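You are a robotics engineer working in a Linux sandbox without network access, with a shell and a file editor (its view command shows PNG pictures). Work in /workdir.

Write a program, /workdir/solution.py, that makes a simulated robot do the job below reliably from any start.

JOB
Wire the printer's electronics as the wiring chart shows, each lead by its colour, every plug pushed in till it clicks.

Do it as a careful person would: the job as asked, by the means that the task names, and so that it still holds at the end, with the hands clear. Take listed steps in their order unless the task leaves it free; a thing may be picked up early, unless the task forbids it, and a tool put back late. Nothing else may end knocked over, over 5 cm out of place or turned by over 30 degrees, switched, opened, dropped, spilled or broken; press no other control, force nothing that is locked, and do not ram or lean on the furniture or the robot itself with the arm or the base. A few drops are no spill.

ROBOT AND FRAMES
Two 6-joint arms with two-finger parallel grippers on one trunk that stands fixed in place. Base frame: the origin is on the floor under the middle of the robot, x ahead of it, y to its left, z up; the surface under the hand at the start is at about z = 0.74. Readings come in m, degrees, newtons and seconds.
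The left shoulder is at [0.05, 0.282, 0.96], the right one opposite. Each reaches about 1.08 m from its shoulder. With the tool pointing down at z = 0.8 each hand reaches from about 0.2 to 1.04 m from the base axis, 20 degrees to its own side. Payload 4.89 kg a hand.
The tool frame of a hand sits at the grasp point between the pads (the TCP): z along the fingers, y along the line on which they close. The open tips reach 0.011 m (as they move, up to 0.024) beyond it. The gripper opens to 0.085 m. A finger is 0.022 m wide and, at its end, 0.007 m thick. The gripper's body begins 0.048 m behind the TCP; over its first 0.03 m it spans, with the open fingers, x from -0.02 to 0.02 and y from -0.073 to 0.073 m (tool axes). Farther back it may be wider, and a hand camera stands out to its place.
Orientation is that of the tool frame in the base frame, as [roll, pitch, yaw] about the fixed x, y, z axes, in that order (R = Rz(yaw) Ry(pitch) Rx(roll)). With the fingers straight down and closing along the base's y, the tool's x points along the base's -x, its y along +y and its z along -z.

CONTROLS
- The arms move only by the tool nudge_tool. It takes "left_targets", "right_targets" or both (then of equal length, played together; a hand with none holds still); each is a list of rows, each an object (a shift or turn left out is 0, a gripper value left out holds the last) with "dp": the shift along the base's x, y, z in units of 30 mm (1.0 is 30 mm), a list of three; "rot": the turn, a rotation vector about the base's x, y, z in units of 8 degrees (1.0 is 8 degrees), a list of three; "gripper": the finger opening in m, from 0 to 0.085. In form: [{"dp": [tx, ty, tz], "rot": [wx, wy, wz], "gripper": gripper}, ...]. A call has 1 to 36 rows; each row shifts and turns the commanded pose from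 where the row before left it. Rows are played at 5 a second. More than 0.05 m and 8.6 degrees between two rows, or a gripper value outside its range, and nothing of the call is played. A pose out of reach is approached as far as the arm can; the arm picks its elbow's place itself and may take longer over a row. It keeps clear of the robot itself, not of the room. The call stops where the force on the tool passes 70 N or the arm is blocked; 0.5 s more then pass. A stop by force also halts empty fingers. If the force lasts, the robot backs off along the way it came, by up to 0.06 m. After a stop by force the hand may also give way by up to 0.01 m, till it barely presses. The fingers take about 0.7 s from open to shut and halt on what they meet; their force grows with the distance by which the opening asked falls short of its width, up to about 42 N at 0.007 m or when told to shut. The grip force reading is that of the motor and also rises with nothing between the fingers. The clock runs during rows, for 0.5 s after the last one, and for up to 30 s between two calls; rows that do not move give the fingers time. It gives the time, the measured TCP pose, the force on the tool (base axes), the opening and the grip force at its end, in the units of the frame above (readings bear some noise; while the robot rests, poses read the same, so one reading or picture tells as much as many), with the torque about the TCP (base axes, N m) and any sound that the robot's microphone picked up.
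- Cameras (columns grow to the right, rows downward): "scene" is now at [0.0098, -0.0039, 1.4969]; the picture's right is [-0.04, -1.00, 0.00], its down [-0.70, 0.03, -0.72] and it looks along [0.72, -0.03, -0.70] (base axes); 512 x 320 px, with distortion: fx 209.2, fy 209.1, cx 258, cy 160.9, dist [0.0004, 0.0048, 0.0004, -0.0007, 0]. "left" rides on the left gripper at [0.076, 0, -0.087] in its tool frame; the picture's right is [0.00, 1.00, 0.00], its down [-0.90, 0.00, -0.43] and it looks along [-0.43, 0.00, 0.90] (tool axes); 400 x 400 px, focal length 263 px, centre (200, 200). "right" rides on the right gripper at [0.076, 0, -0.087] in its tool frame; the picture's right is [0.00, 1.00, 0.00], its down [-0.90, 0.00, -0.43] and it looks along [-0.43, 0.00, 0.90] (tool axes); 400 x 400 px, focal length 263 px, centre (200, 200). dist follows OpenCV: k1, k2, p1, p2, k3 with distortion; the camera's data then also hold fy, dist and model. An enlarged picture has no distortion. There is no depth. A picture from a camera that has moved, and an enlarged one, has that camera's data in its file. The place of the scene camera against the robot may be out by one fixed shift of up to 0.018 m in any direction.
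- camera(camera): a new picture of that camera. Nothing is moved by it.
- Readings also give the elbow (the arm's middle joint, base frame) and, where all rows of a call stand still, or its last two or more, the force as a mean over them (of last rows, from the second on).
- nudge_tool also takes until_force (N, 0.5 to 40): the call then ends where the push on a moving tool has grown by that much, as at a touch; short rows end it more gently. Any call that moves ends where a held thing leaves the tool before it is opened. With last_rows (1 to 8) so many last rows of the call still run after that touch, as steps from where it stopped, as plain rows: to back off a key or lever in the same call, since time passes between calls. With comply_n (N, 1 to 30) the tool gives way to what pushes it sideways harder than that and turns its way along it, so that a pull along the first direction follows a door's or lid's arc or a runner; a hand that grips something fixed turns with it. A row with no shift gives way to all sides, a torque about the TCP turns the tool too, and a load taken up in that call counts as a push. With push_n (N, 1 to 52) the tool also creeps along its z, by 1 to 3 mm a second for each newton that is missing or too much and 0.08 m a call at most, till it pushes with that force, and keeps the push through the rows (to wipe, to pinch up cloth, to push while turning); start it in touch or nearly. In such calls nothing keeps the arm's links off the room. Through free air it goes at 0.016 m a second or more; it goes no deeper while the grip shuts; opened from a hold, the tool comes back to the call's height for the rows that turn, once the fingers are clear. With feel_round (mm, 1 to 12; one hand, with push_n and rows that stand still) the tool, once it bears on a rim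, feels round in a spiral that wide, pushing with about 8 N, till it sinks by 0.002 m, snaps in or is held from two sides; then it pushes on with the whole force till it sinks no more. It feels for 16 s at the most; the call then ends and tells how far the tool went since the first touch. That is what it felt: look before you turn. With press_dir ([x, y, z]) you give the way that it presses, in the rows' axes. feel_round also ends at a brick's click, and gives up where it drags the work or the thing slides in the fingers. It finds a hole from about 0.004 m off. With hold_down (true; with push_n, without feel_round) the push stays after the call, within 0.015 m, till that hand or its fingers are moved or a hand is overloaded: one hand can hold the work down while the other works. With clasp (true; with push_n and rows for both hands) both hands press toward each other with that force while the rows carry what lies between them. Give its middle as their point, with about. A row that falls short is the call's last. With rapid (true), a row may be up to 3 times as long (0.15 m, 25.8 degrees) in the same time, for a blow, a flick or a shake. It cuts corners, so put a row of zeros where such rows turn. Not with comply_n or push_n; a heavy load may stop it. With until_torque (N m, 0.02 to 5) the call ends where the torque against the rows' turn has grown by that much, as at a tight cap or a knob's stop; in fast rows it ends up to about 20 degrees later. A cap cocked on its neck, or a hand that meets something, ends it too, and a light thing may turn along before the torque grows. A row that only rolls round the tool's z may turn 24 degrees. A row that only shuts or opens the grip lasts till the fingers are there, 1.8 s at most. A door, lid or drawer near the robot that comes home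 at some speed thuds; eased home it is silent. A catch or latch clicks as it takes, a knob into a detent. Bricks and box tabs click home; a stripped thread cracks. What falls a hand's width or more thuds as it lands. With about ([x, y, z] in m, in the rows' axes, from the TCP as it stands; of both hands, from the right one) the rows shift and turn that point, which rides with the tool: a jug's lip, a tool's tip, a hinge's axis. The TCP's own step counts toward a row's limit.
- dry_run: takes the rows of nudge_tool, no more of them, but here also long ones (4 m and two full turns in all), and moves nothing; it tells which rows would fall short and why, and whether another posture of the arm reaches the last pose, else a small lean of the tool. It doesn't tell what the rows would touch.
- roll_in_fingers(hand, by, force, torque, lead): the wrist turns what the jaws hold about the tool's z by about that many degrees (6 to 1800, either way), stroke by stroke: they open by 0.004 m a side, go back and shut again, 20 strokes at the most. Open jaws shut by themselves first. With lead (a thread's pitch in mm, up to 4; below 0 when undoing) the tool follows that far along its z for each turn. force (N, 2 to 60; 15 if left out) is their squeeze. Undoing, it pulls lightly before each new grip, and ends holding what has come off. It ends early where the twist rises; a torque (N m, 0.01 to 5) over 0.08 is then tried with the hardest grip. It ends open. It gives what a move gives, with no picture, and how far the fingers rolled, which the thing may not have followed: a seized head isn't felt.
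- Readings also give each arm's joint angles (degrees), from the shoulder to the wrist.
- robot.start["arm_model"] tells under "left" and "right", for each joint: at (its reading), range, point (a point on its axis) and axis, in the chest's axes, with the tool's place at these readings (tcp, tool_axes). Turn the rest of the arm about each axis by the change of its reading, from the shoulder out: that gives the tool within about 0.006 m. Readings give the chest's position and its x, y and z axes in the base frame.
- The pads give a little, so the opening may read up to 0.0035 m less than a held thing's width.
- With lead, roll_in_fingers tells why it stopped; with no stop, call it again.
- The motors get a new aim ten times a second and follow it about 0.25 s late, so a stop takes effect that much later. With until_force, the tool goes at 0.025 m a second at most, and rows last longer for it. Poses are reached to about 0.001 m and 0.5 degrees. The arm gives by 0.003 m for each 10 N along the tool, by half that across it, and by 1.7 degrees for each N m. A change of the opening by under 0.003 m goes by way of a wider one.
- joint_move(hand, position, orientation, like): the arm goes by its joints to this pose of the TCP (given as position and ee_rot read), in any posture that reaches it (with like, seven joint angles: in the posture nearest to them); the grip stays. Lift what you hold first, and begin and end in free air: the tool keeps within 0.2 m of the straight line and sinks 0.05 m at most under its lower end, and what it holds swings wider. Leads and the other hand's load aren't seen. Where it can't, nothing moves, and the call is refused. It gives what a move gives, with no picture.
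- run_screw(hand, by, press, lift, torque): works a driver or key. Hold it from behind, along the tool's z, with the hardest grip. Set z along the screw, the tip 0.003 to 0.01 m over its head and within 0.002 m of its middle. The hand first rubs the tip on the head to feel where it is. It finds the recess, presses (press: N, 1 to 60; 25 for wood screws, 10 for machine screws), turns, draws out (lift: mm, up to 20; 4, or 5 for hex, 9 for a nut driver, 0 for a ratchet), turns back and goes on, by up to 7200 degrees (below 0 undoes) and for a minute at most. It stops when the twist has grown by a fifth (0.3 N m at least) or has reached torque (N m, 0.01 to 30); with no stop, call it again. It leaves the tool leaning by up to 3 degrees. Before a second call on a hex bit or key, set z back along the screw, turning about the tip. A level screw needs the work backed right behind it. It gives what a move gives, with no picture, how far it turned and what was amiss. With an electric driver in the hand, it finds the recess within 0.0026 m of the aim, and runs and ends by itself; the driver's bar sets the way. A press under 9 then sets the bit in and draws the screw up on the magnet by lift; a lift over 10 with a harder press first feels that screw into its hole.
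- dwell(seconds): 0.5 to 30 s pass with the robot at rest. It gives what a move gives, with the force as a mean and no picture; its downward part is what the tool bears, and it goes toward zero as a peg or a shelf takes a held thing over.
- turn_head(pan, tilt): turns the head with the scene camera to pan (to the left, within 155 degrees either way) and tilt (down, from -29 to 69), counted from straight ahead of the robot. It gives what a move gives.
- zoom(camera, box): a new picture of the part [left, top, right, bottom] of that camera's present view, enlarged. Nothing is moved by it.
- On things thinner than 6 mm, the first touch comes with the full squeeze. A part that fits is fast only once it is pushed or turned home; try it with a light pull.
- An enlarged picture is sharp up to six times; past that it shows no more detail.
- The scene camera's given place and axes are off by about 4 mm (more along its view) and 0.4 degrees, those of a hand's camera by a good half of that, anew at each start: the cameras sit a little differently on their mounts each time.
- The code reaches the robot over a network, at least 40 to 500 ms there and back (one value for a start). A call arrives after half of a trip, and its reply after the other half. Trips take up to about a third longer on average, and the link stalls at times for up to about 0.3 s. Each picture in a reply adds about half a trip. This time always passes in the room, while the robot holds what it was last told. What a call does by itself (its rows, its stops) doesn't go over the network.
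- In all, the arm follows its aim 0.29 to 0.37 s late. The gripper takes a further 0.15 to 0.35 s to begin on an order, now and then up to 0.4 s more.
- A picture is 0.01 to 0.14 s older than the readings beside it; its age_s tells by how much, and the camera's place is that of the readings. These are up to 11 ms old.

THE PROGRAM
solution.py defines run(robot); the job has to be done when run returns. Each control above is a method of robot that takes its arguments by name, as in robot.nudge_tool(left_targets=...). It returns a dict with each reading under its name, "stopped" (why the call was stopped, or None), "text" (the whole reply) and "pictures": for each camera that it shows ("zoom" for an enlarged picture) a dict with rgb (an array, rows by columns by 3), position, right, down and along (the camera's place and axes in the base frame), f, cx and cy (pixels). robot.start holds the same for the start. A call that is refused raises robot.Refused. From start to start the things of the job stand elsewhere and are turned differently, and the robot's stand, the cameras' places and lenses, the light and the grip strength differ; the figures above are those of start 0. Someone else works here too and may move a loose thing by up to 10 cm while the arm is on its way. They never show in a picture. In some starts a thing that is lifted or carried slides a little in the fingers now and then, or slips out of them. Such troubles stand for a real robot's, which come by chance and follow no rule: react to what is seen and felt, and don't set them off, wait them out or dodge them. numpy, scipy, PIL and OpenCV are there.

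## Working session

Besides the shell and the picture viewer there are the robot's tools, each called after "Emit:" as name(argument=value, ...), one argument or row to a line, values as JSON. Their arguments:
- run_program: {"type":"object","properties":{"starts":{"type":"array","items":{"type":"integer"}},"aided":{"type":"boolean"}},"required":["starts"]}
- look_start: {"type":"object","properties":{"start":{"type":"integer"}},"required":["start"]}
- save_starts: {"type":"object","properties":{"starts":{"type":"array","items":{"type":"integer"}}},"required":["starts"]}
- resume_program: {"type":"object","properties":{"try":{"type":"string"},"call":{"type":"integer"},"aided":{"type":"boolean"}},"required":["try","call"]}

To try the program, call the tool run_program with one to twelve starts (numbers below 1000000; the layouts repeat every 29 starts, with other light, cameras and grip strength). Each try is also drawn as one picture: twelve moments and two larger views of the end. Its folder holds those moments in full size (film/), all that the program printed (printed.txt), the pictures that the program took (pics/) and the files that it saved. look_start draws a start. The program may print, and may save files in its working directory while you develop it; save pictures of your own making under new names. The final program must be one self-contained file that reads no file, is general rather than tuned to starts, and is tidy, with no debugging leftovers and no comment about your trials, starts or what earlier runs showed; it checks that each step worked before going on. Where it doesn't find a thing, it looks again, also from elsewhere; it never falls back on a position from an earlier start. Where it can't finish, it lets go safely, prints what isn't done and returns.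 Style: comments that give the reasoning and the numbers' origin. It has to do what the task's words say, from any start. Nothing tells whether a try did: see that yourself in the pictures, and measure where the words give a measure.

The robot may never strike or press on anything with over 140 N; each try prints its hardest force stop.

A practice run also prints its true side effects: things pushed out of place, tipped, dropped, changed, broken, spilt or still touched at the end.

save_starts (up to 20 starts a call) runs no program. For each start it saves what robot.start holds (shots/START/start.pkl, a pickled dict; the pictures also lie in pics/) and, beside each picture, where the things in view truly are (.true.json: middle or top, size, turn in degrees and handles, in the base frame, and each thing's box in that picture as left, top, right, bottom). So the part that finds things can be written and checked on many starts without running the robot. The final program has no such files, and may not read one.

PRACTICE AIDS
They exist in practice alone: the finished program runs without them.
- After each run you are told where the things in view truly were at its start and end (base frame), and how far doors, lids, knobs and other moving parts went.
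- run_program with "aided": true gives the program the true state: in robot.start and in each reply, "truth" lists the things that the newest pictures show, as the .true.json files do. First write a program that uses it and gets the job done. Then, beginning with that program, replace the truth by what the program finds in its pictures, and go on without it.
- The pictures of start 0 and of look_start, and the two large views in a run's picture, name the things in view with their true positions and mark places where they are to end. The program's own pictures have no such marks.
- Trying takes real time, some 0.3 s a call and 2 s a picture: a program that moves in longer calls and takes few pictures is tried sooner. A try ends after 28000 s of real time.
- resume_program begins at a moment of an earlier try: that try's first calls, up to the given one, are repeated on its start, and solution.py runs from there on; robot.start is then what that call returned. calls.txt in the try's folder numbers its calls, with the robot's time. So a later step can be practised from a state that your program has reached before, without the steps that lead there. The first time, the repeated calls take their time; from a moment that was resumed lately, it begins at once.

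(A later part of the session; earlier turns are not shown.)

```bash
cd /workdir/dev; cat p4_plan.py
```

```text
# ---------------------------------------------------------------- planning

TABLE_FRONT = -0.485    # The table's front edge in the board's frame.
CABLE_LENGTH = 0.36     # Between the strain reliefs.
CARRY_HEIGHT = 0.064    # Of a carried plug's axis: its underside clears the sockets, 0.056 high.
HANG_HEIGHT = 0.43      # The same for a lead to hang free, its other plug 0.035 over the table.
PLUG_PLAY, CABLE_PLAY = 0.008, 0.009    # By how much the fingers open wider than what they take.
TILTS = (20, 10, 30, 0)                 # Fingers that lean forward reach farther and see the plug better.
CABLE_PIECE = [box_corners([-0.02, -0.003, -0.002], [0.02, 0.003, 0.002])]


@cache
def hand_points(opening):
    """Points on the outside of a hand and its wrist, as measured in pictures of it."""
    half = opening / 2
    # Height above the fingertips, half the extent along x, half the extent along y.
    sections = [(0.0, 0.011, half + 0.007), (0.009, 0.011, half + 0.014), (0.022, 0.011, half + 0.014),
                (0.036, 0.013, half + 0.014), (0.041, 0.014, half + 0.024), (0.046, 0.014, half + 0.032),
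                (0.054, 0.015, half + 0.037), (0.062, 0.016, half + 0.041), (0.075, 0.017, half + 0.049),
                (0.092, 0.018, half + 0.058), (0.11, 0.054, 0.045), (0.2, 0.06, 0.06), (0.32, 0.07, 0.07)]
    points = [[x * i, y * j, z] for z, x, y in sections for i in (-1, 0, 1) for j in (-1, -0.6, 0, 0.6, 1)]
    camera = box_corners([-0.1, -0.02, 0.108], [-0.062, 0.02, 0.141])
    return np.concatenate([points, camera]) - FINGERTIP * UP


def over_table(pose, opening, gap):
    """How much higher a hand has to be to keep this gap to the table."""
    return TABLE + gap - pose.at(hand_points(opening))[:, 2].min()


def grasp_pose(thing, tilt, radius=PLUG_RADIUS):
    """The hand pose that takes a thing of this radius, the fingers' lowest corner 0.8 mm over its underside.

    The pads sit 2 mm back, so that they stay behind the front of a plug's body."""
    tips = [-0.002, 0, 0.0008 - radius + 0.011 * abs(np.sin(np.radians(tilt)))]
    return thing * Pose(tips, frame(0, tilt)) * Pose(FINGERTIP * UP)


def facing(plug):
    """A plug's pose with the roll at which the fingers meet it; the pads turn it by the rest.

    They go to the pair of sides that stands more upright, and roll by 20 degrees at most,
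    as the lower finger meets the table."""
    yaw, pitch, roll = angles(plug.axes)
    slant = wrap(4 * roll) / 4 if abs(roll) > 48 else roll
    return Pose(plug.place, frame(yaw, pitch, np.clip(slant, -20, 20)))


def plug_grasp(plug, tilt, opening):
    """The hand pose that takes a plug however it lies, with the fingers off the table."""
    grasp, up = grasp_pose(facing(plug), tilt), facing(plug).axes[:, 2]
    return grasp.shifted(up * max(0, over_table(grasp, opening, 0.0008)) / up[2])


def look_pose(thing, tilt):
    """Above the grasp, high enough for the camera to see all the plug behind the fingers."""
    return grasp_pose(levelled(thing), tilt).shifted(UP * max(0.055, 0.09 - 0.00175 * tilt))


def raised(plug, height=CARRY_HEIGHT):
    return Pose([*plug.place[:2], TABLE + height], plug.axes)


def arc(hand, plug, goal):
    """A plug's route to a goal over a hump, which lifts its cable so that it sweeps nothing along."""
    way = [raised(plug), *way_between(hand, raised(plug), raised(goal), 0.02)]
    hump = min(0.11, 0.4 * np.linalg.norm((goal.place - plug.place)[:2]))
    return [way[0], way[len(way) // 2].shifted(hump * UP), way[-1]]


def hoist(plug, spot, goal):
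    """A plug's route up till its lead hangs free, and its route on to the goal.

    The other plug lands at the spot, and the cable is laid out from there.  That way the lead
    is dragged over no other.  Pointing ahead, the hand reaches farthest at that height."""
    top = raised(Pose(plug.at([-0.05, 0, 0]), frame(0, 20)), HANG_HEIGHT)
    # The stiff cable hangs down 0.06 behind the held plug's middle.
    over = raised(Pose(spot, frame(heading(goal.place - spot))), HANG_HEIGHT) * Pose([0.06, 0, 0])
    return [raised(plug, 0.1), top], [over, over * Pose([0, 0, -0.03]), over * Pose([0.05, 0, -0.07]), raised(goal)]


def trail(chain, goals):
    """Where a cable's far end comes to lie when its near end is led to each of the goals.

    The cable is taken as a chain of stiff links, each of which follows the one before it."""
    lengths = np.linalg.norm(np.diff(chain, axis=0), axis=1)
    points = np.repeat(chain[:, None], len(goals), 1)
    for part in np.linspace(0, 1, 25)[1:]:
        points[0] = chain[0] + part * (goals - chain[0])
        for i, length in enumerate(lengths):
            link = points[i + 1] - points[i]
            points[i + 1] = points[i] + link * length / np.linalg.norm(link, axis=1, keepdims=True)
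    return points[-1]


@dataclass
class Step:
    """Something to do with a lead: a hand takes it at thing and leads that through the route.

    "insert" takes a plug to the socket, "clear" lays a whole lead out of the way, "shift" lays a
    plug down elsewhere, "tow" pinches the cable and draws it along, so that the plug follows, and
    "nudge" only pushes a plug, with the shut fingers following the route."""
    kind: str
    cost: float
    colour: str
    thing: Pose
    hand: str
    tilt: float
    route: list                 # On which the lead may catch on others.
    free_route: list = ()       # After that, with the lead hanging free.
    socket: str = None


def cheapest(steps):
    return min((step for step in steps if step and np.isfinite(step.cost)), key=lambda step: step.cost, default=None)


class Planner:
    """Knows the board and what is plugged in, and chooses the next step from a view of the table."""

    def __init__(self, bot, board, chart):
        self.bot, self.board, self.chart = bot, board, chart
        self.table = board.shifted(-MOUTH_HEIGHT * UP)
        self.plugged = set()
        self.history = []       # The steps tried so far, each with what went wrong or None.
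        self.inspected = {}     # By colour, a plug's pose as seen from close by, till its lead is moved.

    def open_sockets(self, colour):
        return [name for name in self.chart[colour] if name not in self.plugged]

    def failures(self, colour, place=None, hand=None, tilt=None):
        """How many steps with this lead went wrong; only those with this place, hand or tilt, if given."""
        return sum(step.colour == colour and hand in (None, step.hand) and tilt in (None, step.tilt)
                   and (place is None or np.linalg.norm(step.thing.place - place) < 0.012)
                   for step, mishap in self.history if mishap)

    def tries(self, colour, kind):
        return sum((step.colour, step.kind) == (colour, kind) for step, _ in self.history)

    def mishaps(self, colour, kind):
        return sum(step.colour == colour and mishap == kind for step, mishap in self.history)

    # What the hands can do.

    def hits(self, pose, opening):
        """Whether a hand at this pose comes within 3 mm of the board or of what is on or behind it."""
        boxes = [([0.005, -0.35, -1], [0.12, 0.35, 0.021]),     # The plywood.
                 ([0.02, -0.35, -1], [0.12, 0.35, 0.095]),      # The motors and circuit boards.
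                 ([0.10, -0.70, -1], [0.40, 0.70, 0.28])]       # The chart.
        boxes += [([0, y - 0.013, 0.02], [0.03, y + 0.013, 0.057]) for y in SOCKET_Y.values()]
        boxes += [([-0.045, SOCKET_Y[name] - 0.008, 0.036], [0, SOCKET_Y[name] + 0.008, 0.05])
                  for name in self.plugged]
        low, high = np.array(boxes).transpose(1, 0, 2)
        points = (self.table.inverse() * pose).at(hand_points(opening))[:, None]
        return np.any(np.all((points > low - 0.003) & (points < high + 0.003), -1))

    def gets_to(self, hand, opening, *poses):
        return all(self.bot.reaches(hand, pose) and not self.hits(pose, opening) for pose in poses)

    def can_pinch(self, hand, spot, tilt, opening=2 * CABLE_RADIUS + CABLE_PLAY):
        return self.gets_to(hand, opening, grasp_pose(spot, tilt, CABLE_RADIUS), look_pose(spot, tilt))

    def grasps(self, colour, plug):
        """The hands and tilts with which a plug can be taken."""
        opening = PLUG_WIDTH[colour] + PLUG_PLAY
        poses = {tilt: (plug_grasp(plug, tilt, opening), look_pose(plug, tilt)) for tilt in TILTS}
        return [(hand, tilt) for hand in HANDS for tilt in TILTS if self.gets_to(hand, opening, *poses[tilt])]

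    def effort(self, hand, tilt, route):
        """The cost of carrying a plug through these poses, roughly in metres; infinite where the arm can't."""
        stops = [grasp_pose(pose, tilt) for pose in route]
        if not all(self.bot.reaches(hand, stop) for stop in stops[::-1]):
            return np.inf
        way = [pose for a, b in zip(stops, stops[1:]) for pose in way_between(hand, a, b, 0.05)[::-4][::-1]]
        if not all(self.bot.reaches(hand, pose) for pose in way):
            return np.inf
        stretch, last_joint = np.array([arm_posture(hand, pose)[:2] for pose in way]).T
        return (0.5 * np.linalg.norm(route[-1].place - route[0].place) + abs(np.diff(last_joint)).sum() / 900
                + 4 * max(0, stretch.max() - 0.93) + abs(tilt - TILTS[0]) / 100)

    def approach(self, colour, name):
        """A plug's poses on the way into a socket: where it is checked over the table, nearer, and home."""
        other = [SOCKET_Y[n] - SOCKET_Y[name] for n in self.chart[colour] if n != name and n in self.plugged]
        mouth, up = socket_pose(self.board, name), CARRY_HEIGHT - MOUTH_HEIGHT
        # With the other end plugged in, staying nearer to it keeps the cable slack.
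        return [mouth * Pose([-0.135, 0.3 * sum(other), up]), mouth * Pose([-0.065, 0, 0.7 * up]),
                mouth * Pose([-BODY_END - TIP_LENGTH[colour] - 0.012, 0, 0]), mouth * Pose([-BODY_END, 0, 0])]

    def carry(self, kind, cost, colour, plug, grasps, goal, spot=None, socket=None):
        """The step that takes a plug to a goal with the best of these grasps, or None.

        With a spot for the other plug to land on, the whole lead is lifted."""
        steps = []
        for hand, tilt in grasps:
            routes = (arc(hand, levelled(plug), goal), []) if spot is None else hoist(levelled(plug), spot, goal)
            end = self.approach(colour, socket)[1:] if socket else [goal]
            effort = (self.effort(hand, tilt, routes[0] + routes[1] + end)
                      + 0.3 * (self.failures(colour, plug.place, hand) + self.failures(colour, plug.place, hand, tilt)))
            steps.append(Step(kind, cost + effort, colour, plug, hand, tilt, *routes, socket))
        return cheapest(steps)

    def insertion(self, colour, plug, name):
        """The step that takes a plug to a socket and leaves the rest of the lead to follow, or None."""
        return self.carry("insert", 0, colour, plug, self.grasps(colour, plug), self.approach(colour, name)[0], socket=name)

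    # Where there is room.

    def hindrance(self, ground, colour, plug):
        """The cost of other things on a plug and where the fingers come down beside it."""
        reach = (PLUG_WIDTH[colour] + PLUG_PLAY) / 2 + 0.008
        area = (ground.clutter(plug, [-0.014, -reach], [0.008, reach], plug_parts(colour))
                + ground.covered(colour, plug))
        return 2.5 * ramp(area, 8, 40) + 0.6 * self.failures(colour, plug.place)

    def slack(self, colour, points, length):
        """How much of this length of cable is to spare between its plugged end and these points."""
        for name in set(self.chart[colour]) & self.plugged:
            anchor = socket_pose(self.board, name).at([-BODY_END - RELIEF_END - 0.03, 0, -0.02])
            return length - 0.05 - np.linalg.norm(points - anchor, axis=-1)
        return np.full(np.shape(points)[:-1], 1.0)

    def room(self, ground, colour, moved=None):
        """A function for the cost of leaving a plug at places: 0 in the open, up to 2 among other things.

        moved is the line of the lead's part that will have left its place, if not all of it."""
        gone = np.full(ground.seen.shape, moved is None, np.uint8)
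        if moved is not None:
            cv2.polylines(gone, [ground.cells(moved)[:, ::-1].astype(np.int32)], False, 1, int(0.028 / ground.cell))
        taken = np.any([cells & (gone == 0) if other == colour else cells for other, cells in ground.leads.items()], 0)
        clearance = ndimage.distance_transform_edt(~taken) * ground.cell * ground.table

        def cost(places):
            x, y, _ = np.moveaxis(self.table.local(places), -1, 0)
            free = ground.sample(clearance, (ground.plane.local(places)[..., :2] - ground.low) / ground.cell)
            # Within 0.1 m of the board its plugs hinder the hand; near the front edge a lead may slide off.
            return (2 * ramp(-free, -0.06, -0.01) + 4 * ramp(x, -0.095, -0.04)
                    + 4 * ramp(TABLE_FRONT - x, -0.085, -0.035) + 4 * ramp(abs(y - 0.03), 0.42, 0.5))

        return cost

    def bay(self, ground, colour):
        """How likely each cell is to end up under this lead's loop, which hangs about 0.2 m out."""
        x, y, _ = np.moveaxis(self.table.local(ground.places(ground.grid)), -1, 0)
        low, high = sorted(SOCKET_Y[name] for name in self.chart[colour])
        return ramp(x, -0.23, -0.17) * ramp(y, low - 0.04, low) * ramp(-y, -high - 0.04, -high)

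    # The kinds of step.

    def first_insertions(self, ground, colour, plugs):
        """Ways to plug in one end of a loose lead, with the other laid down ready to be taken."""
        room, options = self.room(ground, colour), []
        for name, second in (self.chart[colour], self.chart[colour][::-1]):
            for turn in range(-75, 76, 15):
                # From the socket, 0.43 m by way of the first stop lays the lead out nearly straight.
                line = Pose(self.approach(colour, name)[0].place, frame(self.board.yaw + turn))
                lying = raised(line * Pose([-0.27, 0, 0], frame(180)), PLUG_RADIUS)
                # Laid towards its own socket, the second plug makes a plain U on its way there.
                crossed = turn * (SOCKET_Y[second] - SOCKET_Y[name]) > 0
                cost = (room(lying.at([[0.03, 0, 0], [-0.02, 0, 0]])).max() + 0.5 * crossed + abs(abs(turn) - 40) / 200
                        + 0.4 * room(lying.at([[-x, 0, 0] for x in np.arange(0.04, 0.2, 0.02)])).mean())
                options.append((cost, name, second, lying))
        steps = []
        for cost, name, second, lying in sorted(options, key=lambda option: option[0]):
            if steps and cost + 0.3 > cheapest(steps).cost:
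                break
            # The plug may come to lie some way off its planned heading.
            onward = [self.insertion(colour, lying * Pose([0, 0, 0], frame(off)), second) for off in (-20, 20)]
            cost += sum(0.2 * step.cost if step else 0.5 for step in onward)
            steps += filter(None, (self.carry("insert", cost + extra, colour, plug, grasps, self.approach(colour, name)[0],
                                              lying.at([0.03, 0, 0]), name) for plug, grasps, extra in plugs))
        return steps

    def clearings(self, ground, colour, plugs):
        """Ways to lay a loose lead out straight in the open, beyond the loops that are to come."""
        room = self.room(ground, colour)
        lines = [self.table * Pose([x, y, PLUG_RADIUS], frame(yaw)) for x in np.arange(-0.41, -0.25, 0.03)
                 for y in np.arange(-0.48, 0.5, 0.04) for yaw in (-120, -105, -90, -75, -60, 60, 75, 90, 105, 120)]
        places = np.array([line.at([[-x, 0, 0] for x in np.linspace(0, 0.4, 11)]) for line in lines])
        depth = self.table.local(places)[..., 0]
        costs = (room(places) + 2 * ramp(depth, -0.27, -0.2)).max(1) + 2 * (depth.mean(1) + 0.41)
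        # The hanging plug lands up to 0.07 m off its aim, and must not miss the table.
        costs[depth[:, -1] < TABLE_FRONT + 0.1] = np.inf
        steps = []
        for i in np.argsort(costs)[:40]:
            if steps and costs[i] + 0.4 > cheapest(steps).cost:
                break
            if self.grasps(colour, lines[i]):
                steps += filter(None, (self.carry("clear", costs[i] + extra, colour, plug, grasps, lines[i], places[i, -1])
                                       for plug, grasps, extra in plugs))
        return steps

    def shift(self, ground, colour, plug, grasps, room):
        """The best step that lays a plug down where a hand can take it on to a socket, or None."""
        places = self.table.at([[x, y, PLUG_RADIUS] for x in np.arange(-0.35, -0.1, 0.02)
                                for y in np.arange(-0.34, 0.39, 0.02)])
        costs = room(places) + 2 * np.linalg.norm((places - plug.place)[:, :2], axis=1)
        costs[self.slack(colour, places, CABLE_LENGTH - 0.02) < 0] = np.inf
        steps = []
        for i in np.argsort(costs)[:60:3]:
            if not np.isfinite(costs[i]) or (steps and costs[i] + 0.2 > cheapest(steps).cost):
                break
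            for yaw in (0, 50, -50, 100, -100):
                goal = Pose(places[i], frame(self.board.yaw + yaw))
                step = self.carry("shift", costs[i], colour, plug, grasps, goal)
                onward = step and cheapest(self.insertion(colour, goal, name) for name in self.open_sockets(colour))
                if onward and self.slack(colour, goal.at([-RELIEF_END - 0.02, 0, 0]), CABLE_LENGTH - 0.02) > 0:
                    step.cost += onward.cost
                    steps.append(step)
        return cheapest(steps)

    def tows(self, ground, colour, plug, cable):
        """Ways to draw a plug into the open by its cable, one for each place where that can be pinched."""
        pulls = np.array([frame(yaw)[:, 0] * distance for yaw in range(0, 360, 15)
                          for distance in (0.05, 0.08, 0.11, 0.15, 0.19, 0.24)])
        steps = []
        # The first 30 mm of cable are off the table.
        for i in range(4, len(cable) - 1):
            spots = [Pose(cable[i], frame(heading(cable[i - 1] - cable[i + 1]) + turn)) for turn in (0, 180)]
            if ground.clutter(spots[0], [-0.015, -0.015], [0.015, 0.015], CABLE_PIECE) > 12:
                continue
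            pinches = [(hand, tilt, spot) for tilt in (0, 10, 20) for hand in HANDS for spot in spots
                       if self.can_pinch(hand, spot, tilt)]
            if not pinches:
                continue
            chain = np.concatenate([cable[i:2:-4], plug.at([[-RELIEF_END, 0, 0], [0, 0, 0]])])
            chain[:, 2] = cable[i, 2]
            goals = cable[i] + pulls
            ends = trail(chain, goals)
            room = self.room(ground, colour, np.concatenate([[plug.place], cable[:i + 3]]))
            costs = (room(ends) + 0.3 * room(goals) + 6 * np.linalg.norm(pulls, axis=1) + 0.02 * i
                     + 2 * ramp(-np.linalg.norm(ends - plug.place, axis=1), -0.04, -0.02)
                     + 1.5 * self.failures(colour, cable[i]))
            costs[(self.slack(colour, goals, CABLE_LENGTH - 0.008 * i) < 0)
                  | (self.table.local(goals)[:, 0] > -0.08)] = np.inf
            for k in np.argsort(costs)[:10]:
                able = [Step("tow", costs[k] + tilt / 50 + abs(wrap(spot.yaw)) / 900
                             + 0.3 * arm_posture(hand, grasp_pose(spot, tilt))[0],
                             colour, spot, hand, tilt, [spot.shifted(pulls[k])])
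                        for hand, tilt, spot in pinches if self.can_pinch(hand, spot.shifted(pulls[k]), tilt)]
                if able:
                    steps.append(cheapest(able))
                    break
        return steps

    def nudges(self, ground, colour, plug, grasps):
        """Ways to part a plug from one beside it: shut fingers push it back by its tip, then the other aside."""
        if self.table.local(plug.at([-0.07, 0, 0]))[0] < TABLE_FRONT + 0.08:
            return []
        around = np.linalg.norm(ground.places(ground.grid) - plug.place, axis=-1) < 0.06
        crowded = any(cells[around].any() for other, cells in ground.leads.items() if other != colour)
        steps = []
        for side in (-1, 1):
            # The fingers are 28 mm wide at a plug's top, so 9 mm off its middle they pass the neighbour.
            # The last stop takes them off whatever they have pushed.
            route = [levelled(plug) * Pose([x, side * y, 0.003]) for x, y in (
                (0.04, 0.009), (-0.016, 0.013), (-0.012, 0.013), (-0.012, -0.035), (0.01, -0.01))]
            lane = ground.clutter(plug, [-0.02, side * 0.009 - 0.012], [0.05, side * 0.009 + 0.012], plug_parts(colour))
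            steps += [Step("nudge", 2 + 3 * crowded + lane / 50 + tilt / 50 + self.failures(colour, plug.place, hand, tilt),
                           colour, plug, hand, tilt, route)
                      for hand, tilt in grasps if self.gets_to(hand, 0, *(grasp_pose(pose, tilt) for pose in route))]
        return steps

    # Choosing among them.

    def step_for(self, ground, colour, found, clear=False):
        """The best step that plugs a lead in or clears it away; if no plug lies free, a step towards that."""
        plugs = [(plug, self.grasps(colour, plug), self.hindrance(ground, colour, plug)) for plug in found]
        log("  plugs", colour, [(self.table.inverse() * p, len(g), round(float(e), 1)) for p, g, e in plugs])  #DBG
        sockets = self.open_sockets(colour)
        if len(sockets) == 2:
            steps = (self.clearings if clear else self.first_insertions)(ground, colour, plugs)
        else:
            steps = [self.carry("insert", extra, colour, plug, grasps, self.approach(colour, *sockets)[0], socket=sockets[0])
                     for plug, grasps, extra in plugs]
        direct = cheapest(steps)
        if direct and self.hindrance(ground, colour, direct.thing) < 1:
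            return direct
        for plug, grasps, extra in plugs:
            cable = ground.follow(colour, plug.at([-RELIEF_END, 0, 0]), [plug.yaw + 180])
            # A kinked cable may leave from under its plug, in any direction.
            if len(cable) < 10:
                cable = ground.follow(colour, plug.place, range(0, 360, 10))
            room = self.room(ground, colour, np.concatenate([[plug.place], cable[:12]]))
            for step in filter(None, [self.shift(ground, colour, plug, grasps, room),
                                      *self.tows(ground, colour, plug, cable), *self.nudges(ground, colour, plug, grasps)]):
                # What has been tried before without freeing the lead gives way to the other kinds.
                step.cost = (1.4 + 0.4 * step.cost + (extra if step.kind == "shift" else 0)
                             + 0.4 * self.tries(colour, step.kind))
                steps.append(step)
        return cheapest(steps)

    def lies_on(self, ground, upper, lower):
        """Whether one lead lies on another.  Where they meet, the one laid down last is on top."""
        laid = {step.colour: i for i, (step, mishap) in enumerate(self.history)
                if step.kind not in ("tow", "nudge") and mishap not in ("out of reach", "moved", "blocked")}
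        return (ground.near(upper, 0.004) & ground.leads[lower]).any() and (
            (laid.get(upper, -1), ground.crossings(lower, upper)) > (laid.get(lower, -1), ground.crossings(upper, lower)))

    def agenda(self, ground):
        """What to do with the leads, best first, as pairs of a colour and whether to clear it away.

        A plugged lead's loop would bury loose leads in its bay, so those go in or away before it.
        A lead that lies under another loose one waits."""
        loose = [colour for colour in COLOURS if len(self.open_sockets(colour)) == 2]
        bays = {colour: self.bay(ground, colour) for colour in loose}
        # 250 mm2 are 6 cm of cable or most of a plug.
        blocks = {(a, b): ramp(ground.area(bays[b] * ground.leads[a]), 40, 250) for a in loose for b in loose if a != b}
        on_top = {(a, b): self.lies_on(ground, a, b) for a, b in blocks}

        def trouble(colour, without=None):
            return sum(blocks[a, b] + 1.5 * on_top[a, b] for a, b in blocks if b == colour and a != without)

        costs = {(colour, False): -3 for colour in COLOURS if len(self.open_sockets(colour)) == 1}
        for colour in loose:
            in_the_way = sum(blocks[a, b] for a, b in blocks if a == colour)
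            costs[colour, False] = trouble(colour) - 0.01 * in_the_way
            if len(loose) > 1:
                repeats = sum(step.kind == "clear" and step.colour == colour for step, mishap in self.history if not mishap)
                costs[colour, True] = (0.3 + 0.5 * min(trouble(other, colour) for other in loose if other != colour)
                                       + 1.5 * sum(on_top[a, b] for a, b in blocks if b == colour)
                                       + 2 * repeats - 0.05 * in_the_way + 2 * (in_the_way < 0.3))
        log("  agenda", sorted((round(float(v), 2), c, "clear" if k else "in") for (c, k), v in costs.items())[:4], [k for k, v in on_top.items() if v])  #DBG
        # After every fourth mishap with a lead, the others have their turn.
        return sorted(costs, key=lambda item: costs[item] + 5 * (self.failures(item[0]) // 4))

    def next_step(self, ground):
        for colour, clear in self.agenda(ground):
            found = ground.plugs(colour, len(self.open_sockets(colour)))
            # From afar, a plug that doesn't lie flat is seen up to 0.01 m off and at times reversed.
            if found and colour in self.inspected:
                distances = [np.linalg.norm((self.inspected[colour].place - plug.place)[:2]) for plug in found]
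                if min(distances) < 0.015:
                    found[np.argmin(distances)] = self.inspected[colour]
            step = self.step_for(ground, colour, found, clear)
            if step:
                return step
        return None
```

```bash
cd /workdir/dev; cat p3_leads.py
```

```text
# ---------------------------------------------------------------- the leads in pictures

# Each colour's chroma (see tint) less that of the table, as measured in both kinds of camera.
CHROMA = {"red": (1.2, -0.25), "green": (-0.67, -0.73), "blue": (-0.30, 0.45), "yellow": (0.34, -1.26)}
# A plug's frame: origin in the middle of its 24 x 16 x 12 mm body, x towards the tip.  The
# black plug is round and 12 mm thick.  All were measured in enlarged pictures.
TIP_LENGTH = {"red": 0.008, "green": 0.008, "blue": 0.008, "yellow": 0.011, "black": 0.0095}
PLUG_WIDTH = {"red": 0.016, "green": 0.016, "blue": 0.016, "yellow": 0.016, "black": 0.012}
BODY_END, RELIEF_END, PLUG_RADIUS, CABLE_RADIUS = 0.012, 0.022, 0.006, 0.002


def rod(*sections):
    """Points round a body along x, given as pairs of x and radius."""
    ring = np.array([frame(0, 0, turn)[:, 1] for turn in range(0, 360, 30)])
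    return np.concatenate([ring * radius + [x, 0, 0] for x, radius in sections])


@cache
def plug_tip(colour):
    """The corners of the plug's pale tip, which goes into the socket."""
    end = BODY_END + TIP_LENGTH[colour]
    if colour == "black":
        return rod((BODY_END, 0.002), (end, 0.002))
    y, z = (0.0057, 0.0038) if colour == "yellow" else (0.0064, 0.0028)
    return box_corners([BODY_END, -y, -z], [end, y, z])


@cache
def plug_parts(colour):
    """The corners of the plug's coloured parts: body, strain relief and the cable's first 8 mm."""
    if colour == "black":
        body = rod((BODY_END, 0.0055), (0.0115, PLUG_RADIUS), (-0.0105, PLUG_RADIUS), (-0.0125, 0.004))
    else:
        body = np.concatenate([box_corners([-0.0115, -0.008, -0.005], [BODY_END, 0.008, 0.005]),
                               box_corners([-0.0105, -0.008, -PLUG_RADIUS], [0.011, 0.008, PLUG_RADIUS])])
    return [body, rod((-0.011, 0.0035), (-RELIEF_END, 0.0027)),
            rod((-RELIEF_END, CABLE_RADIUS), (-RELIEF_END - 0.008, CABLE_RADIUS))]


def levelled(plug):
    """The pose in which a plug would lie flat there."""
    return Pose([*plug.place[:2], TABLE + PLUG_RADIUS], frame(plug.yaw))


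def ramp(values, low, high):
    return np.clip((values - low) / (high - low), 0, 1)


def sort_colours(tints, table, chroma, cell, close):
    """How much each cell is of each lead's colour or a tip's, from 0 to 1.  table marks cells that may be table."""
    offset, brightness = tints[..., :2] - chroma, tints[..., 2]
    maps = {}
    for colour, (a, b) in CHROMA.items():
        along, across = (offset @ np.array(v, np.float32) / (a * a + b * b) for v in ((a, b), (b, -a)))
        # Seen from close by, a plug's top can be so glossy that only 0.4 of its colour is left.
        maps[colour] = ramp(along - abs(across), *((0.17, 0.37) if close else (0.25, 0.6)))
    # Black is darker than the table round it and about 0.2 warmer; a shadow keeps the table's hue.
    plain = table & (np.linalg.norm(offset, axis=-1) < 0.12)
    level = np.percentile(brightness[plain], 70) if plain.any() else brightness.max()
    weight = (plain & (abs(brightness - level) < 0.45)).astype(np.float32)
    window = (int(0.06 / cell),) * 2
    around = level + cv2.blur(weight * (brightness - level), window) / (cv2.blur(weight, window) + 0.01)
    darkness, warmth = around - brightness, offset @ np.array([0.8, -0.6], np.float32)
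    coloured = cv2.dilate(ramp(np.linalg.norm(offset, axis=-1), 0.35, 0.45), np.ones((3, 3)))
    # From afar a thin cable's hue is blurred away, but so are the deep shadows along the leads.
    deep = ramp(darkness, 1.4, 1.8) if close else ramp(darkness, 0.5, 0.8)
    maps["black"] = np.maximum(ramp(darkness, 0.25, 0.5) * ramp(warmth, 0.04, 0.12), deep) * (1 - coloured)
    # The tips are as warm as black, but at least as bright as the table.
    maps["pale"] = ramp(warmth, 0.06, 0.16) * ramp(-darkness, -0.3, -0.1) * (1 - coloured)
    return maps


def sits_right(view, colour, plug):
    """Whether a held plug's lower rear edge shows within 1.3 mm of its place in the hand's picture.

    A plug that tips in the fingers moves this edge by 0.2 mm a degree, and up to 7 degrees it still goes in."""
    cell, half = 0.0002, PLUG_WIDTH[colour] / 2
    edge = plug.at([-0.0113, 0, -0.0042 if colour == "black" else -0.0054])
    upward = np.cross(edge - view.pose.place, plug.axes[:, 1])
    upward /= np.linalg.norm(upward)
    # The edge shows on both sides of the strain relief; a cable behind it seldom does.
    strength = 1
    for across in (plug.axes[:, 1], -plug.axes[:, 1]):
        strip = view.flatten(edge + across * (half - 0.0022) - 25 * cell * upward, across * cell, upward * cell, (7, 51))
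        strength = strength * np.linalg.norm(ndimage.gaussian_filter1d(tint(strip).mean(1), 1.2, 0, order=1), axis=1)
    log("  edge", colour, round((np.argmax(strength) - 25) * 0.2, 1), round(float(strength[20:31].max() / strength.max()), 2))  #DBG
    return strength[20:31].max() > 0.5 * strength.max()


class Ground:
    """Views from one place, laid on the xy plane of a pose in cells and sorted by the leads' colours."""

    def __init__(self, views, plane, low, high, cell, edge=None, chroma=None):
        """edge is a pose whose x = 0 ends the table; chroma is the table's, if it is known."""
        self.plane, self.low, self.cell, self.edge = plane, np.array(low, float), cell, edge
        self.eye = plane.local(views[0].pose.place)
        shape = tuple(((high - self.low) / cell).astype(int))
        self.grid = np.moveaxis(np.indices(shape), 0, -1)
        self.seen = np.zeros(shape, bool)
        self.maps = {colour: np.zeros(shape, np.float32) for colour in (*COLOURS, "pale")}
        table = np.ones(shape, bool) if edge is None else edge.local(self.places(self.grid))[..., 0] < 0
        layout = self.places([0, 0]), plane.axes[:, 1] * cell, plane.axes[:, 0] * cell, shape[::-1]
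        for view in views:
            pixels_per_cell = cell * view.f / np.linalg.norm(view.pose.place - self.places(np.array(shape) / 2))
            tints = tint(view.flatten(*layout, cv2.GaussianBlur(view.rgb, (0, 0), max(0.5, 0.4 * pixels_per_cell))))
            free = np.zeros(view.rgb.shape[:2], np.float32)
            free[:view.free_rows] = 1
            shown = view.flatten(*layout, free) > 0.99
            if not (shown & table).any():
                continue
            self.chroma = np.median(tints[shown & table], 0)[:2] if chroma is None else chroma
            close = cell / pixels_per_cell < 0.0006
            for colour, values in sort_colours(tints, shown & table, self.chroma, cell, close).items():
                self.maps[colour][shown] = values[shown]
            self.seen |= shown
        self.table = table & self.seen
        self.pale = self.maps.pop("pale")
        self.things = np.minimum(sum(self.maps.values()), 1) * self.table
        self.leads = {colour: self.patches(values) for colour, values in self.maps.items()}

    def places(self, cells):
        flat = self.low + np.asarray(cells) * self.cell
        return self.plane.at(np.concatenate([flat, 0 * flat[..., :1]], -1))

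    def cells(self, points):
        """Where points appear on the plane, as seen from the camera."""
        rays = self.plane.local(points) - self.eye
        return (self.eye[:2] - rays[..., :2] * self.eye[2] / rays[..., 2:] - self.low) / self.cell

    def sample(self, values, cells):
        return ndimage.map_coordinates(values, np.moveaxis(cells, -1, 0), order=1)

    def outside(self, parts, pose, cells):
        """How far (m) cells lie outside the outline of convex parts at this pose; below 0 inside."""
        distances = []
        for part in parts:
            corners = self.cells(pose.at(part))
            hull = corners[cv2.convexHull(corners.astype(np.float32), returnPoints=False)[:, 0]]
            normals = (np.roll(hull, -1, 0) - hull) @ [[0, -1], [1, 0]]
            normals /= np.linalg.norm(normals, axis=1, keepdims=True) + 1e-9
            distances.append((cells @ normals.T - (hull * normals).sum(1)).max(-1))
        return np.min(distances, 0) * self.cell

    def outlines(self, colour, pose, cells):
        """The same for what shows of a plug's coloured parts and of its tip; the nearer hides the other."""
        parts, tip = self.outside(plug_parts(colour), pose, cells), self.outside([plug_tip(colour)], pose, cells)
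        if pose.local(self.plane.at(self.eye))[0] > BODY_END:
            return np.maximum(parts, -tip), tip
        return parts, np.maximum(tip, -parts)

    def offsets(self, radius):
        """A square of cell offsets that reaches this far."""
        reach = int(radius / self.cell)
        return np.moveaxis(np.indices((2 * reach + 1,) * 2), 0, -1) - reach

    def likeness(self, colour, pose, radius=0.0):
        """How well the colour fills a plug's outline and ends at it, and its tip shows; about 1 at best.

        It is given for the outline shifted by each of offsets(radius).  Other colours count half,
        as they may hide the plug."""
        middle, margin = self.cells(pose.place).astype(int), int(radius / self.cell)
        cells = middle + self.offsets(0.036 + (margin + 0.01) * self.cell)
        parts, tip = self.outlines(colour, pose, middle + self.offsets(0.036 + 0.01 * self.cell))
        own, things, pale = (self.sample(values, cells) for values in (self.maps[colour], self.things, self.pale))
        other = 0.5 * np.maximum(things - own, 0)
        inside, around = parts < -0.0007, (parts > 0.001) & (parts < 0.0035)
        return sum(cv2.matchTemplate(np.float32(values), np.float32(weights), cv2.TM_CCORR) for values, weights in (
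            (own + other - pale, inside / inside.sum()), (-own, around / around.sum()),
            (pale + other - 0.5, 2 * (tip < -0.0007) / inside.sum())))

    def shows_plug(self, colour, pose):
        """Whether the rear of a plug shows at this pose; a dark socket alone fills half of that line."""
        line = pose.at(np.linspace([-RELIEF_END, 0, 0], [-0.006, 0, 0], 10))
        return self.sample(self.maps[colour], self.cells(line)).mean() > 0.75

    def plugs(self, colour, count):
        """The poses of up to count plugs of this colour that lie on the table, the clearest first."""
        # A 10 mm square fits inside a plug's body, even in part under a cable, but inside no cable.
        filled = cv2.blur(self.maps[colour], (int(0.010 / self.cell),) * 2)
        filled *= ndimage.binary_dilation(self.table, iterations=int(0.008 / self.cell))
        solid = cv2.GaussianBlur(filled, (0, 0), 0.004 / self.cell)
        found = []
        for _ in range(count + 2):
            peak = np.array(np.unravel_index(np.argmax(solid), solid.shape))
            if solid[tuple(peak)] < 0.45:
                break
            pose = self.fit_plug(colour, self.places(peak))
            score = self.likeness(colour, pose).item()
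            solid[np.linalg.norm(self.grid - peak, axis=-1) * self.cell < 0.006] = 0
            # Beyond the table's end it is a plug in its socket that shows.
            if score > 0.55 and self.edge.local(pose.place)[0] < 0.001:
                solid[self.outside(plug_parts(colour), pose, self.grid) < 0.004] = 0
                if all(np.linalg.norm(pose.place - other.place) > 0.01 for _, other in found):
                    found.append((score, pose))
            self.scores = getattr(self, "scores", []) + [(colour, round(float(score), 2), round(float(filled[tuple(peak)]), 2), int(angles(pose.axes)[2].round()))]  #DBG
        return [levelled(pose) for _, pose in sorted(found, key=lambda item: -item[0])[:count]]

    def fit_plug(self, colour, spot):
        """The lying plug that best explains the coloured patch at this spot of the plane."""
        ray = self.plane.at(self.eye) - spot
        middle = spot + ray * (PLUG_RADIUS - CABLE_RADIUS) / ray[2]
        best = (-np.inf, None)
        # A flat plug may also stand on its narrow side, 2 mm higher; that is rare and has to fit better.
        for roll, rise, doubt in ((0, 0, 0), (90, 0.002, 0.06))[:1 if colour == "black" else 2]:
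            for yaw in range(0, 360, 10):
                pose = Pose(middle + rise * UP, frame(yaw, 0, roll))
                scores = self.likeness(colour, pose, 0.011) - doubt
                if scores.max() > best[0]:
                    shift = self.offsets(0.011)[np.unravel_index(np.argmax(scores), scores.shape)]
                    best = scores.max(), pose.shifted(self.places(shift) - self.places([0, 0]))
        misfit = self.matcher(colour, best[1], 0.004)

        def lying(v):
            return Pose(best[1].place + [v[0] / 1000, v[1] / 1000, 0], frame(v[2]) @ best[1].axes)

        return lying(least_squares(lambda v: np.concatenate([misfit(lying(v)), v * [0.1, 0.1, 0.03]]),
                                   np.zeros(3), x_scale=[1, 1, 4], ftol=1e-3, max_nfev=20).x)

    def matcher(self, colour, rough, reach):
        """A function for the misfit of a plug's outline in the cells within reach of that at a rough pose.

        It leaves out what other colours may hide, and where more of the lead adjoins."""
        cells = self.cells(rough.place).astype(int) + self.offsets(0.04)
        parts, tip = self.outlines(colour, rough, cells)
        own, things, pale, seen = (self.sample(np.float32(values), cells)
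                                   for values in (self.maps[colour], self.things, self.pale, self.seen))
        adjoining = ndimage.binary_dilation((parts > reach - 0.001) & (own > 0.5), iterations=int(0.004 / self.cell))
        used = ((abs(parts) < reach) | (tip < reach)) & ~adjoining
        shown = np.stack([own, pale])[:, used]
        # Next to any colour, paleness doesn't show.
        weights = (np.stack([np.clip(1 + own - things, 0, 1), 1 - ndimage.maximum_filter(things, 5)]) * seen)[:, used]

        def misfit(pose):
            inside = np.clip(0.5 - np.array(self.outlines(colour, pose, cells[used])) / (2 * self.cell), 0, 1)
            return (weights * (inside - shown)).ravel()

        return misfit

    def clutter(self, pose, low, high, parts):
        """The area (mm2) that other things than these parts cover in a rectangle on the table."""
        x, y = np.meshgrid(*(np.arange(a, b, 0.001) for a, b in zip(low, high)))
        points = levelled(pose).at(np.stack([x, y, 0 * x], -1).reshape(-1, 3))
        cells = (self.plane.local(points)[:, :2] - self.low) / self.cell
        return self.sample(self.things, cells)[self.outside(parts, pose, cells) > 0.002].sum()

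    def covered(self, colour, pose):
        """The area (mm2) of other colours on a plug's body."""
        cells = self.cells(pose.place).astype(int) + self.offsets(0.03)
        cells = cells[self.outside(plug_parts(colour)[:1], pose, cells) < -0.001]
        other = self.sample(self.things, cells) - self.sample(self.maps[colour], cells)
        return self.area(np.maximum(other, 0))

    def area(self, cells):
        """The area (mm2) of a mask or map."""
        return cells.sum() * (self.cell * 1000) ** 2

    def patches(self, values):
        """The cells on the table in which a colour shows, without specks."""
        labels, _ = ndimage.label((values > 0.2) & self.table)
        large = np.bincount(labels.ravel(), values.ravel()) * self.cell ** 2 > 30e-6
        return large[labels] & (labels > 0)

    def near(self, colour, reach):
        """The cells within reach of a lead."""
        return cv2.dilate(self.leads[colour].astype(np.uint8), np.ones((int(2 * reach / self.cell),) * 2)) > 0

    def crossings(self, lower, upper):
        """How often one lead is cut in two by another, which then lies on top."""
        cells = self.leads[lower]
        bridged = cells | (self.near(upper, 0.004) & self.near(lower, 0.008))
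        return ndimage.label(cells)[1] - len(np.unique(ndimage.label(bridged)[0][cells]))

    def follow(self, colour, start, yaws):
        """Points 8 mm apart along 0.22 m of a cable that leaves start at one of these headings.

        They come from a beam search, which bridges crossings."""
        stride = 0.008 / self.cell
        own = cv2.GaussianBlur(self.maps[colour], (0, 0), 0.001 / self.cell)
        worth = np.maximum(own, 0.35 * self.things) * self.table - 0.4
        turns = np.radians(np.arange(-35, 36, 5))
        headings, scores = np.radians(np.array(yaws) - self.plane.yaw), np.zeros(len(yaws))
        paths = np.tile(self.cells(start), (len(yaws), 1, 1))
        best = (0.0, paths[0])
        for _ in range(27):
            headings = (headings[:, None] + turns).ravel()
            scores = (scores[:, None] - 0.5 * turns ** 2).ravel()
            paths = np.repeat(paths, len(turns), 0)
            steps = stride * np.stack([np.cos(headings), np.sin(headings)], -1)
            scores += np.mean([self.sample(worth, paths[:, -1] + part * steps) for part in (0.33, 0.67, 1)], 0)
            paths = np.concatenate([paths, (paths[:, -1] + steps)[:, None]], 1)
            order = np.argsort(-scores)
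            _, distinct = np.unique(np.round(paths[order, -1]), axis=0, return_index=True)
            kept = order[np.sort(distinct)[:60]]
            paths, headings, scores = paths[kept], headings[kept], scores[kept]
            if scores[0] > best[0]:
                best = scores[0], paths[0]
        return self.places(best[1])

    def cable_at(self, colour, spot):
        """The pose of the cable where it passes nearest to a spot, along it as the spot is; or None."""
        cable = self.places(np.argwhere(self.leads[colour] & (self.maps[colour] > 0.5)))
        distances = np.linalg.norm(cable - spot.place, axis=1)
        if distances.min(initial=1) > 0.03:
            return None
        points = cable[np.linalg.norm(cable - cable[np.argmin(distances)], axis=1) < 0.011]
        if len(points) * self.cell ** 2 < 40e-6:
            return None
        along = np.linalg.eigh(np.cov(points[:, :2].T))[1][:, 1]
        return Pose(points.mean(0), frame(heading(along * np.sign(along @ spot.axes[:2, 0]))))


def locate_plug(grounds, colour, roughs):
    """A plug's whole pose from two close views, each with its rough pose as if it lay flat.

    A bent or twisted cable may hold a plug tilted any way."""
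    rays = [rough.place - ground.plane.at(ground.eye) for ground, rough in zip(grounds, roughs)]
    # Each view gives a ray through the plug's middle, and a plane that holds its axis.
    along = np.linalg.lstsq(np.transpose([rays[0], -rays[1]]), roughs[1].place - roughs[0].place, rcond=None)[0]
    middle = np.mean([rough.place + part * ray for rough, part, ray in zip(roughs, along, rays)], 0)
    axis = np.cross(*(np.cross(ray, rough.axes[:, 0]) for ray, rough in zip(rays, roughs)))
    axis *= np.sign(axis @ (roughs[0].axes[:, 0] + roughs[1].axes[:, 0])) / np.linalg.norm(axis)
    pointing = frame(heading(axis), np.degrees(np.arcsin(axis[2])))
    starts = [roughs[1]] + [Pose(middle, pointing @ frame(0, 0, roll))
                            for roll in ((0,) if colour == "black" else (0, 45, 90, -45))]
    solid = np.concatenate([*plug_parts(colour)[:2], plug_tip(colour)])

    def refine(pose, reach):
        matchers = [ground.matcher(colour, pose, reach) for ground in grounds]

        def varied(v):
            return pose * Pose(v[:3] / 1000, frame(*v[3:]))

        def misfit(v):
            gap = (varied(v).at(solid)[:, 2].min() - TABLE) / 0.001
            # As a rule the plug touches the table, but it may lie on a cable or hang from its own.
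            contact = 2 * (np.tanh(gap) if gap > 0 else gap)
            return np.concatenate([*(matcher(varied(v)) for matcher in matchers), [contact], 0.02 * v])

        return varied(least_squares(misfit, np.zeros(6), x_scale=[1, 1, 1, 4, 4, 8], ftol=1e-3, max_nfev=20).x)

    fits = [refine(refine(start, 0.007), 0.004) for start in starts]
    scores = [np.mean([ground.likeness(colour, fit).item() for ground in grounds]) for fit in fits]
    log("  fits", [(f, round(float(s), 3)) for f, s in zip(fits, scores)])  #DBG
    best = fits[np.argmax(scores)]
    # A plug fits either way up, and the round one at any roll.
    yaw, pitch, roll = angles(best.axes)
    roll = 0 if colour == "black" else wrap(2 * roll) / 2
    # The fit is good to about 0.8 mm and 2 degrees; within that, the plug does lie flat.
    if abs(pitch) < 2.5 and abs(roll) < 5 and best.place[2] < TABLE + PLUG_RADIUS + 0.0008:
        return levelled(best)
    return Pose(best.place, frame(yaw, pitch, roll))
```

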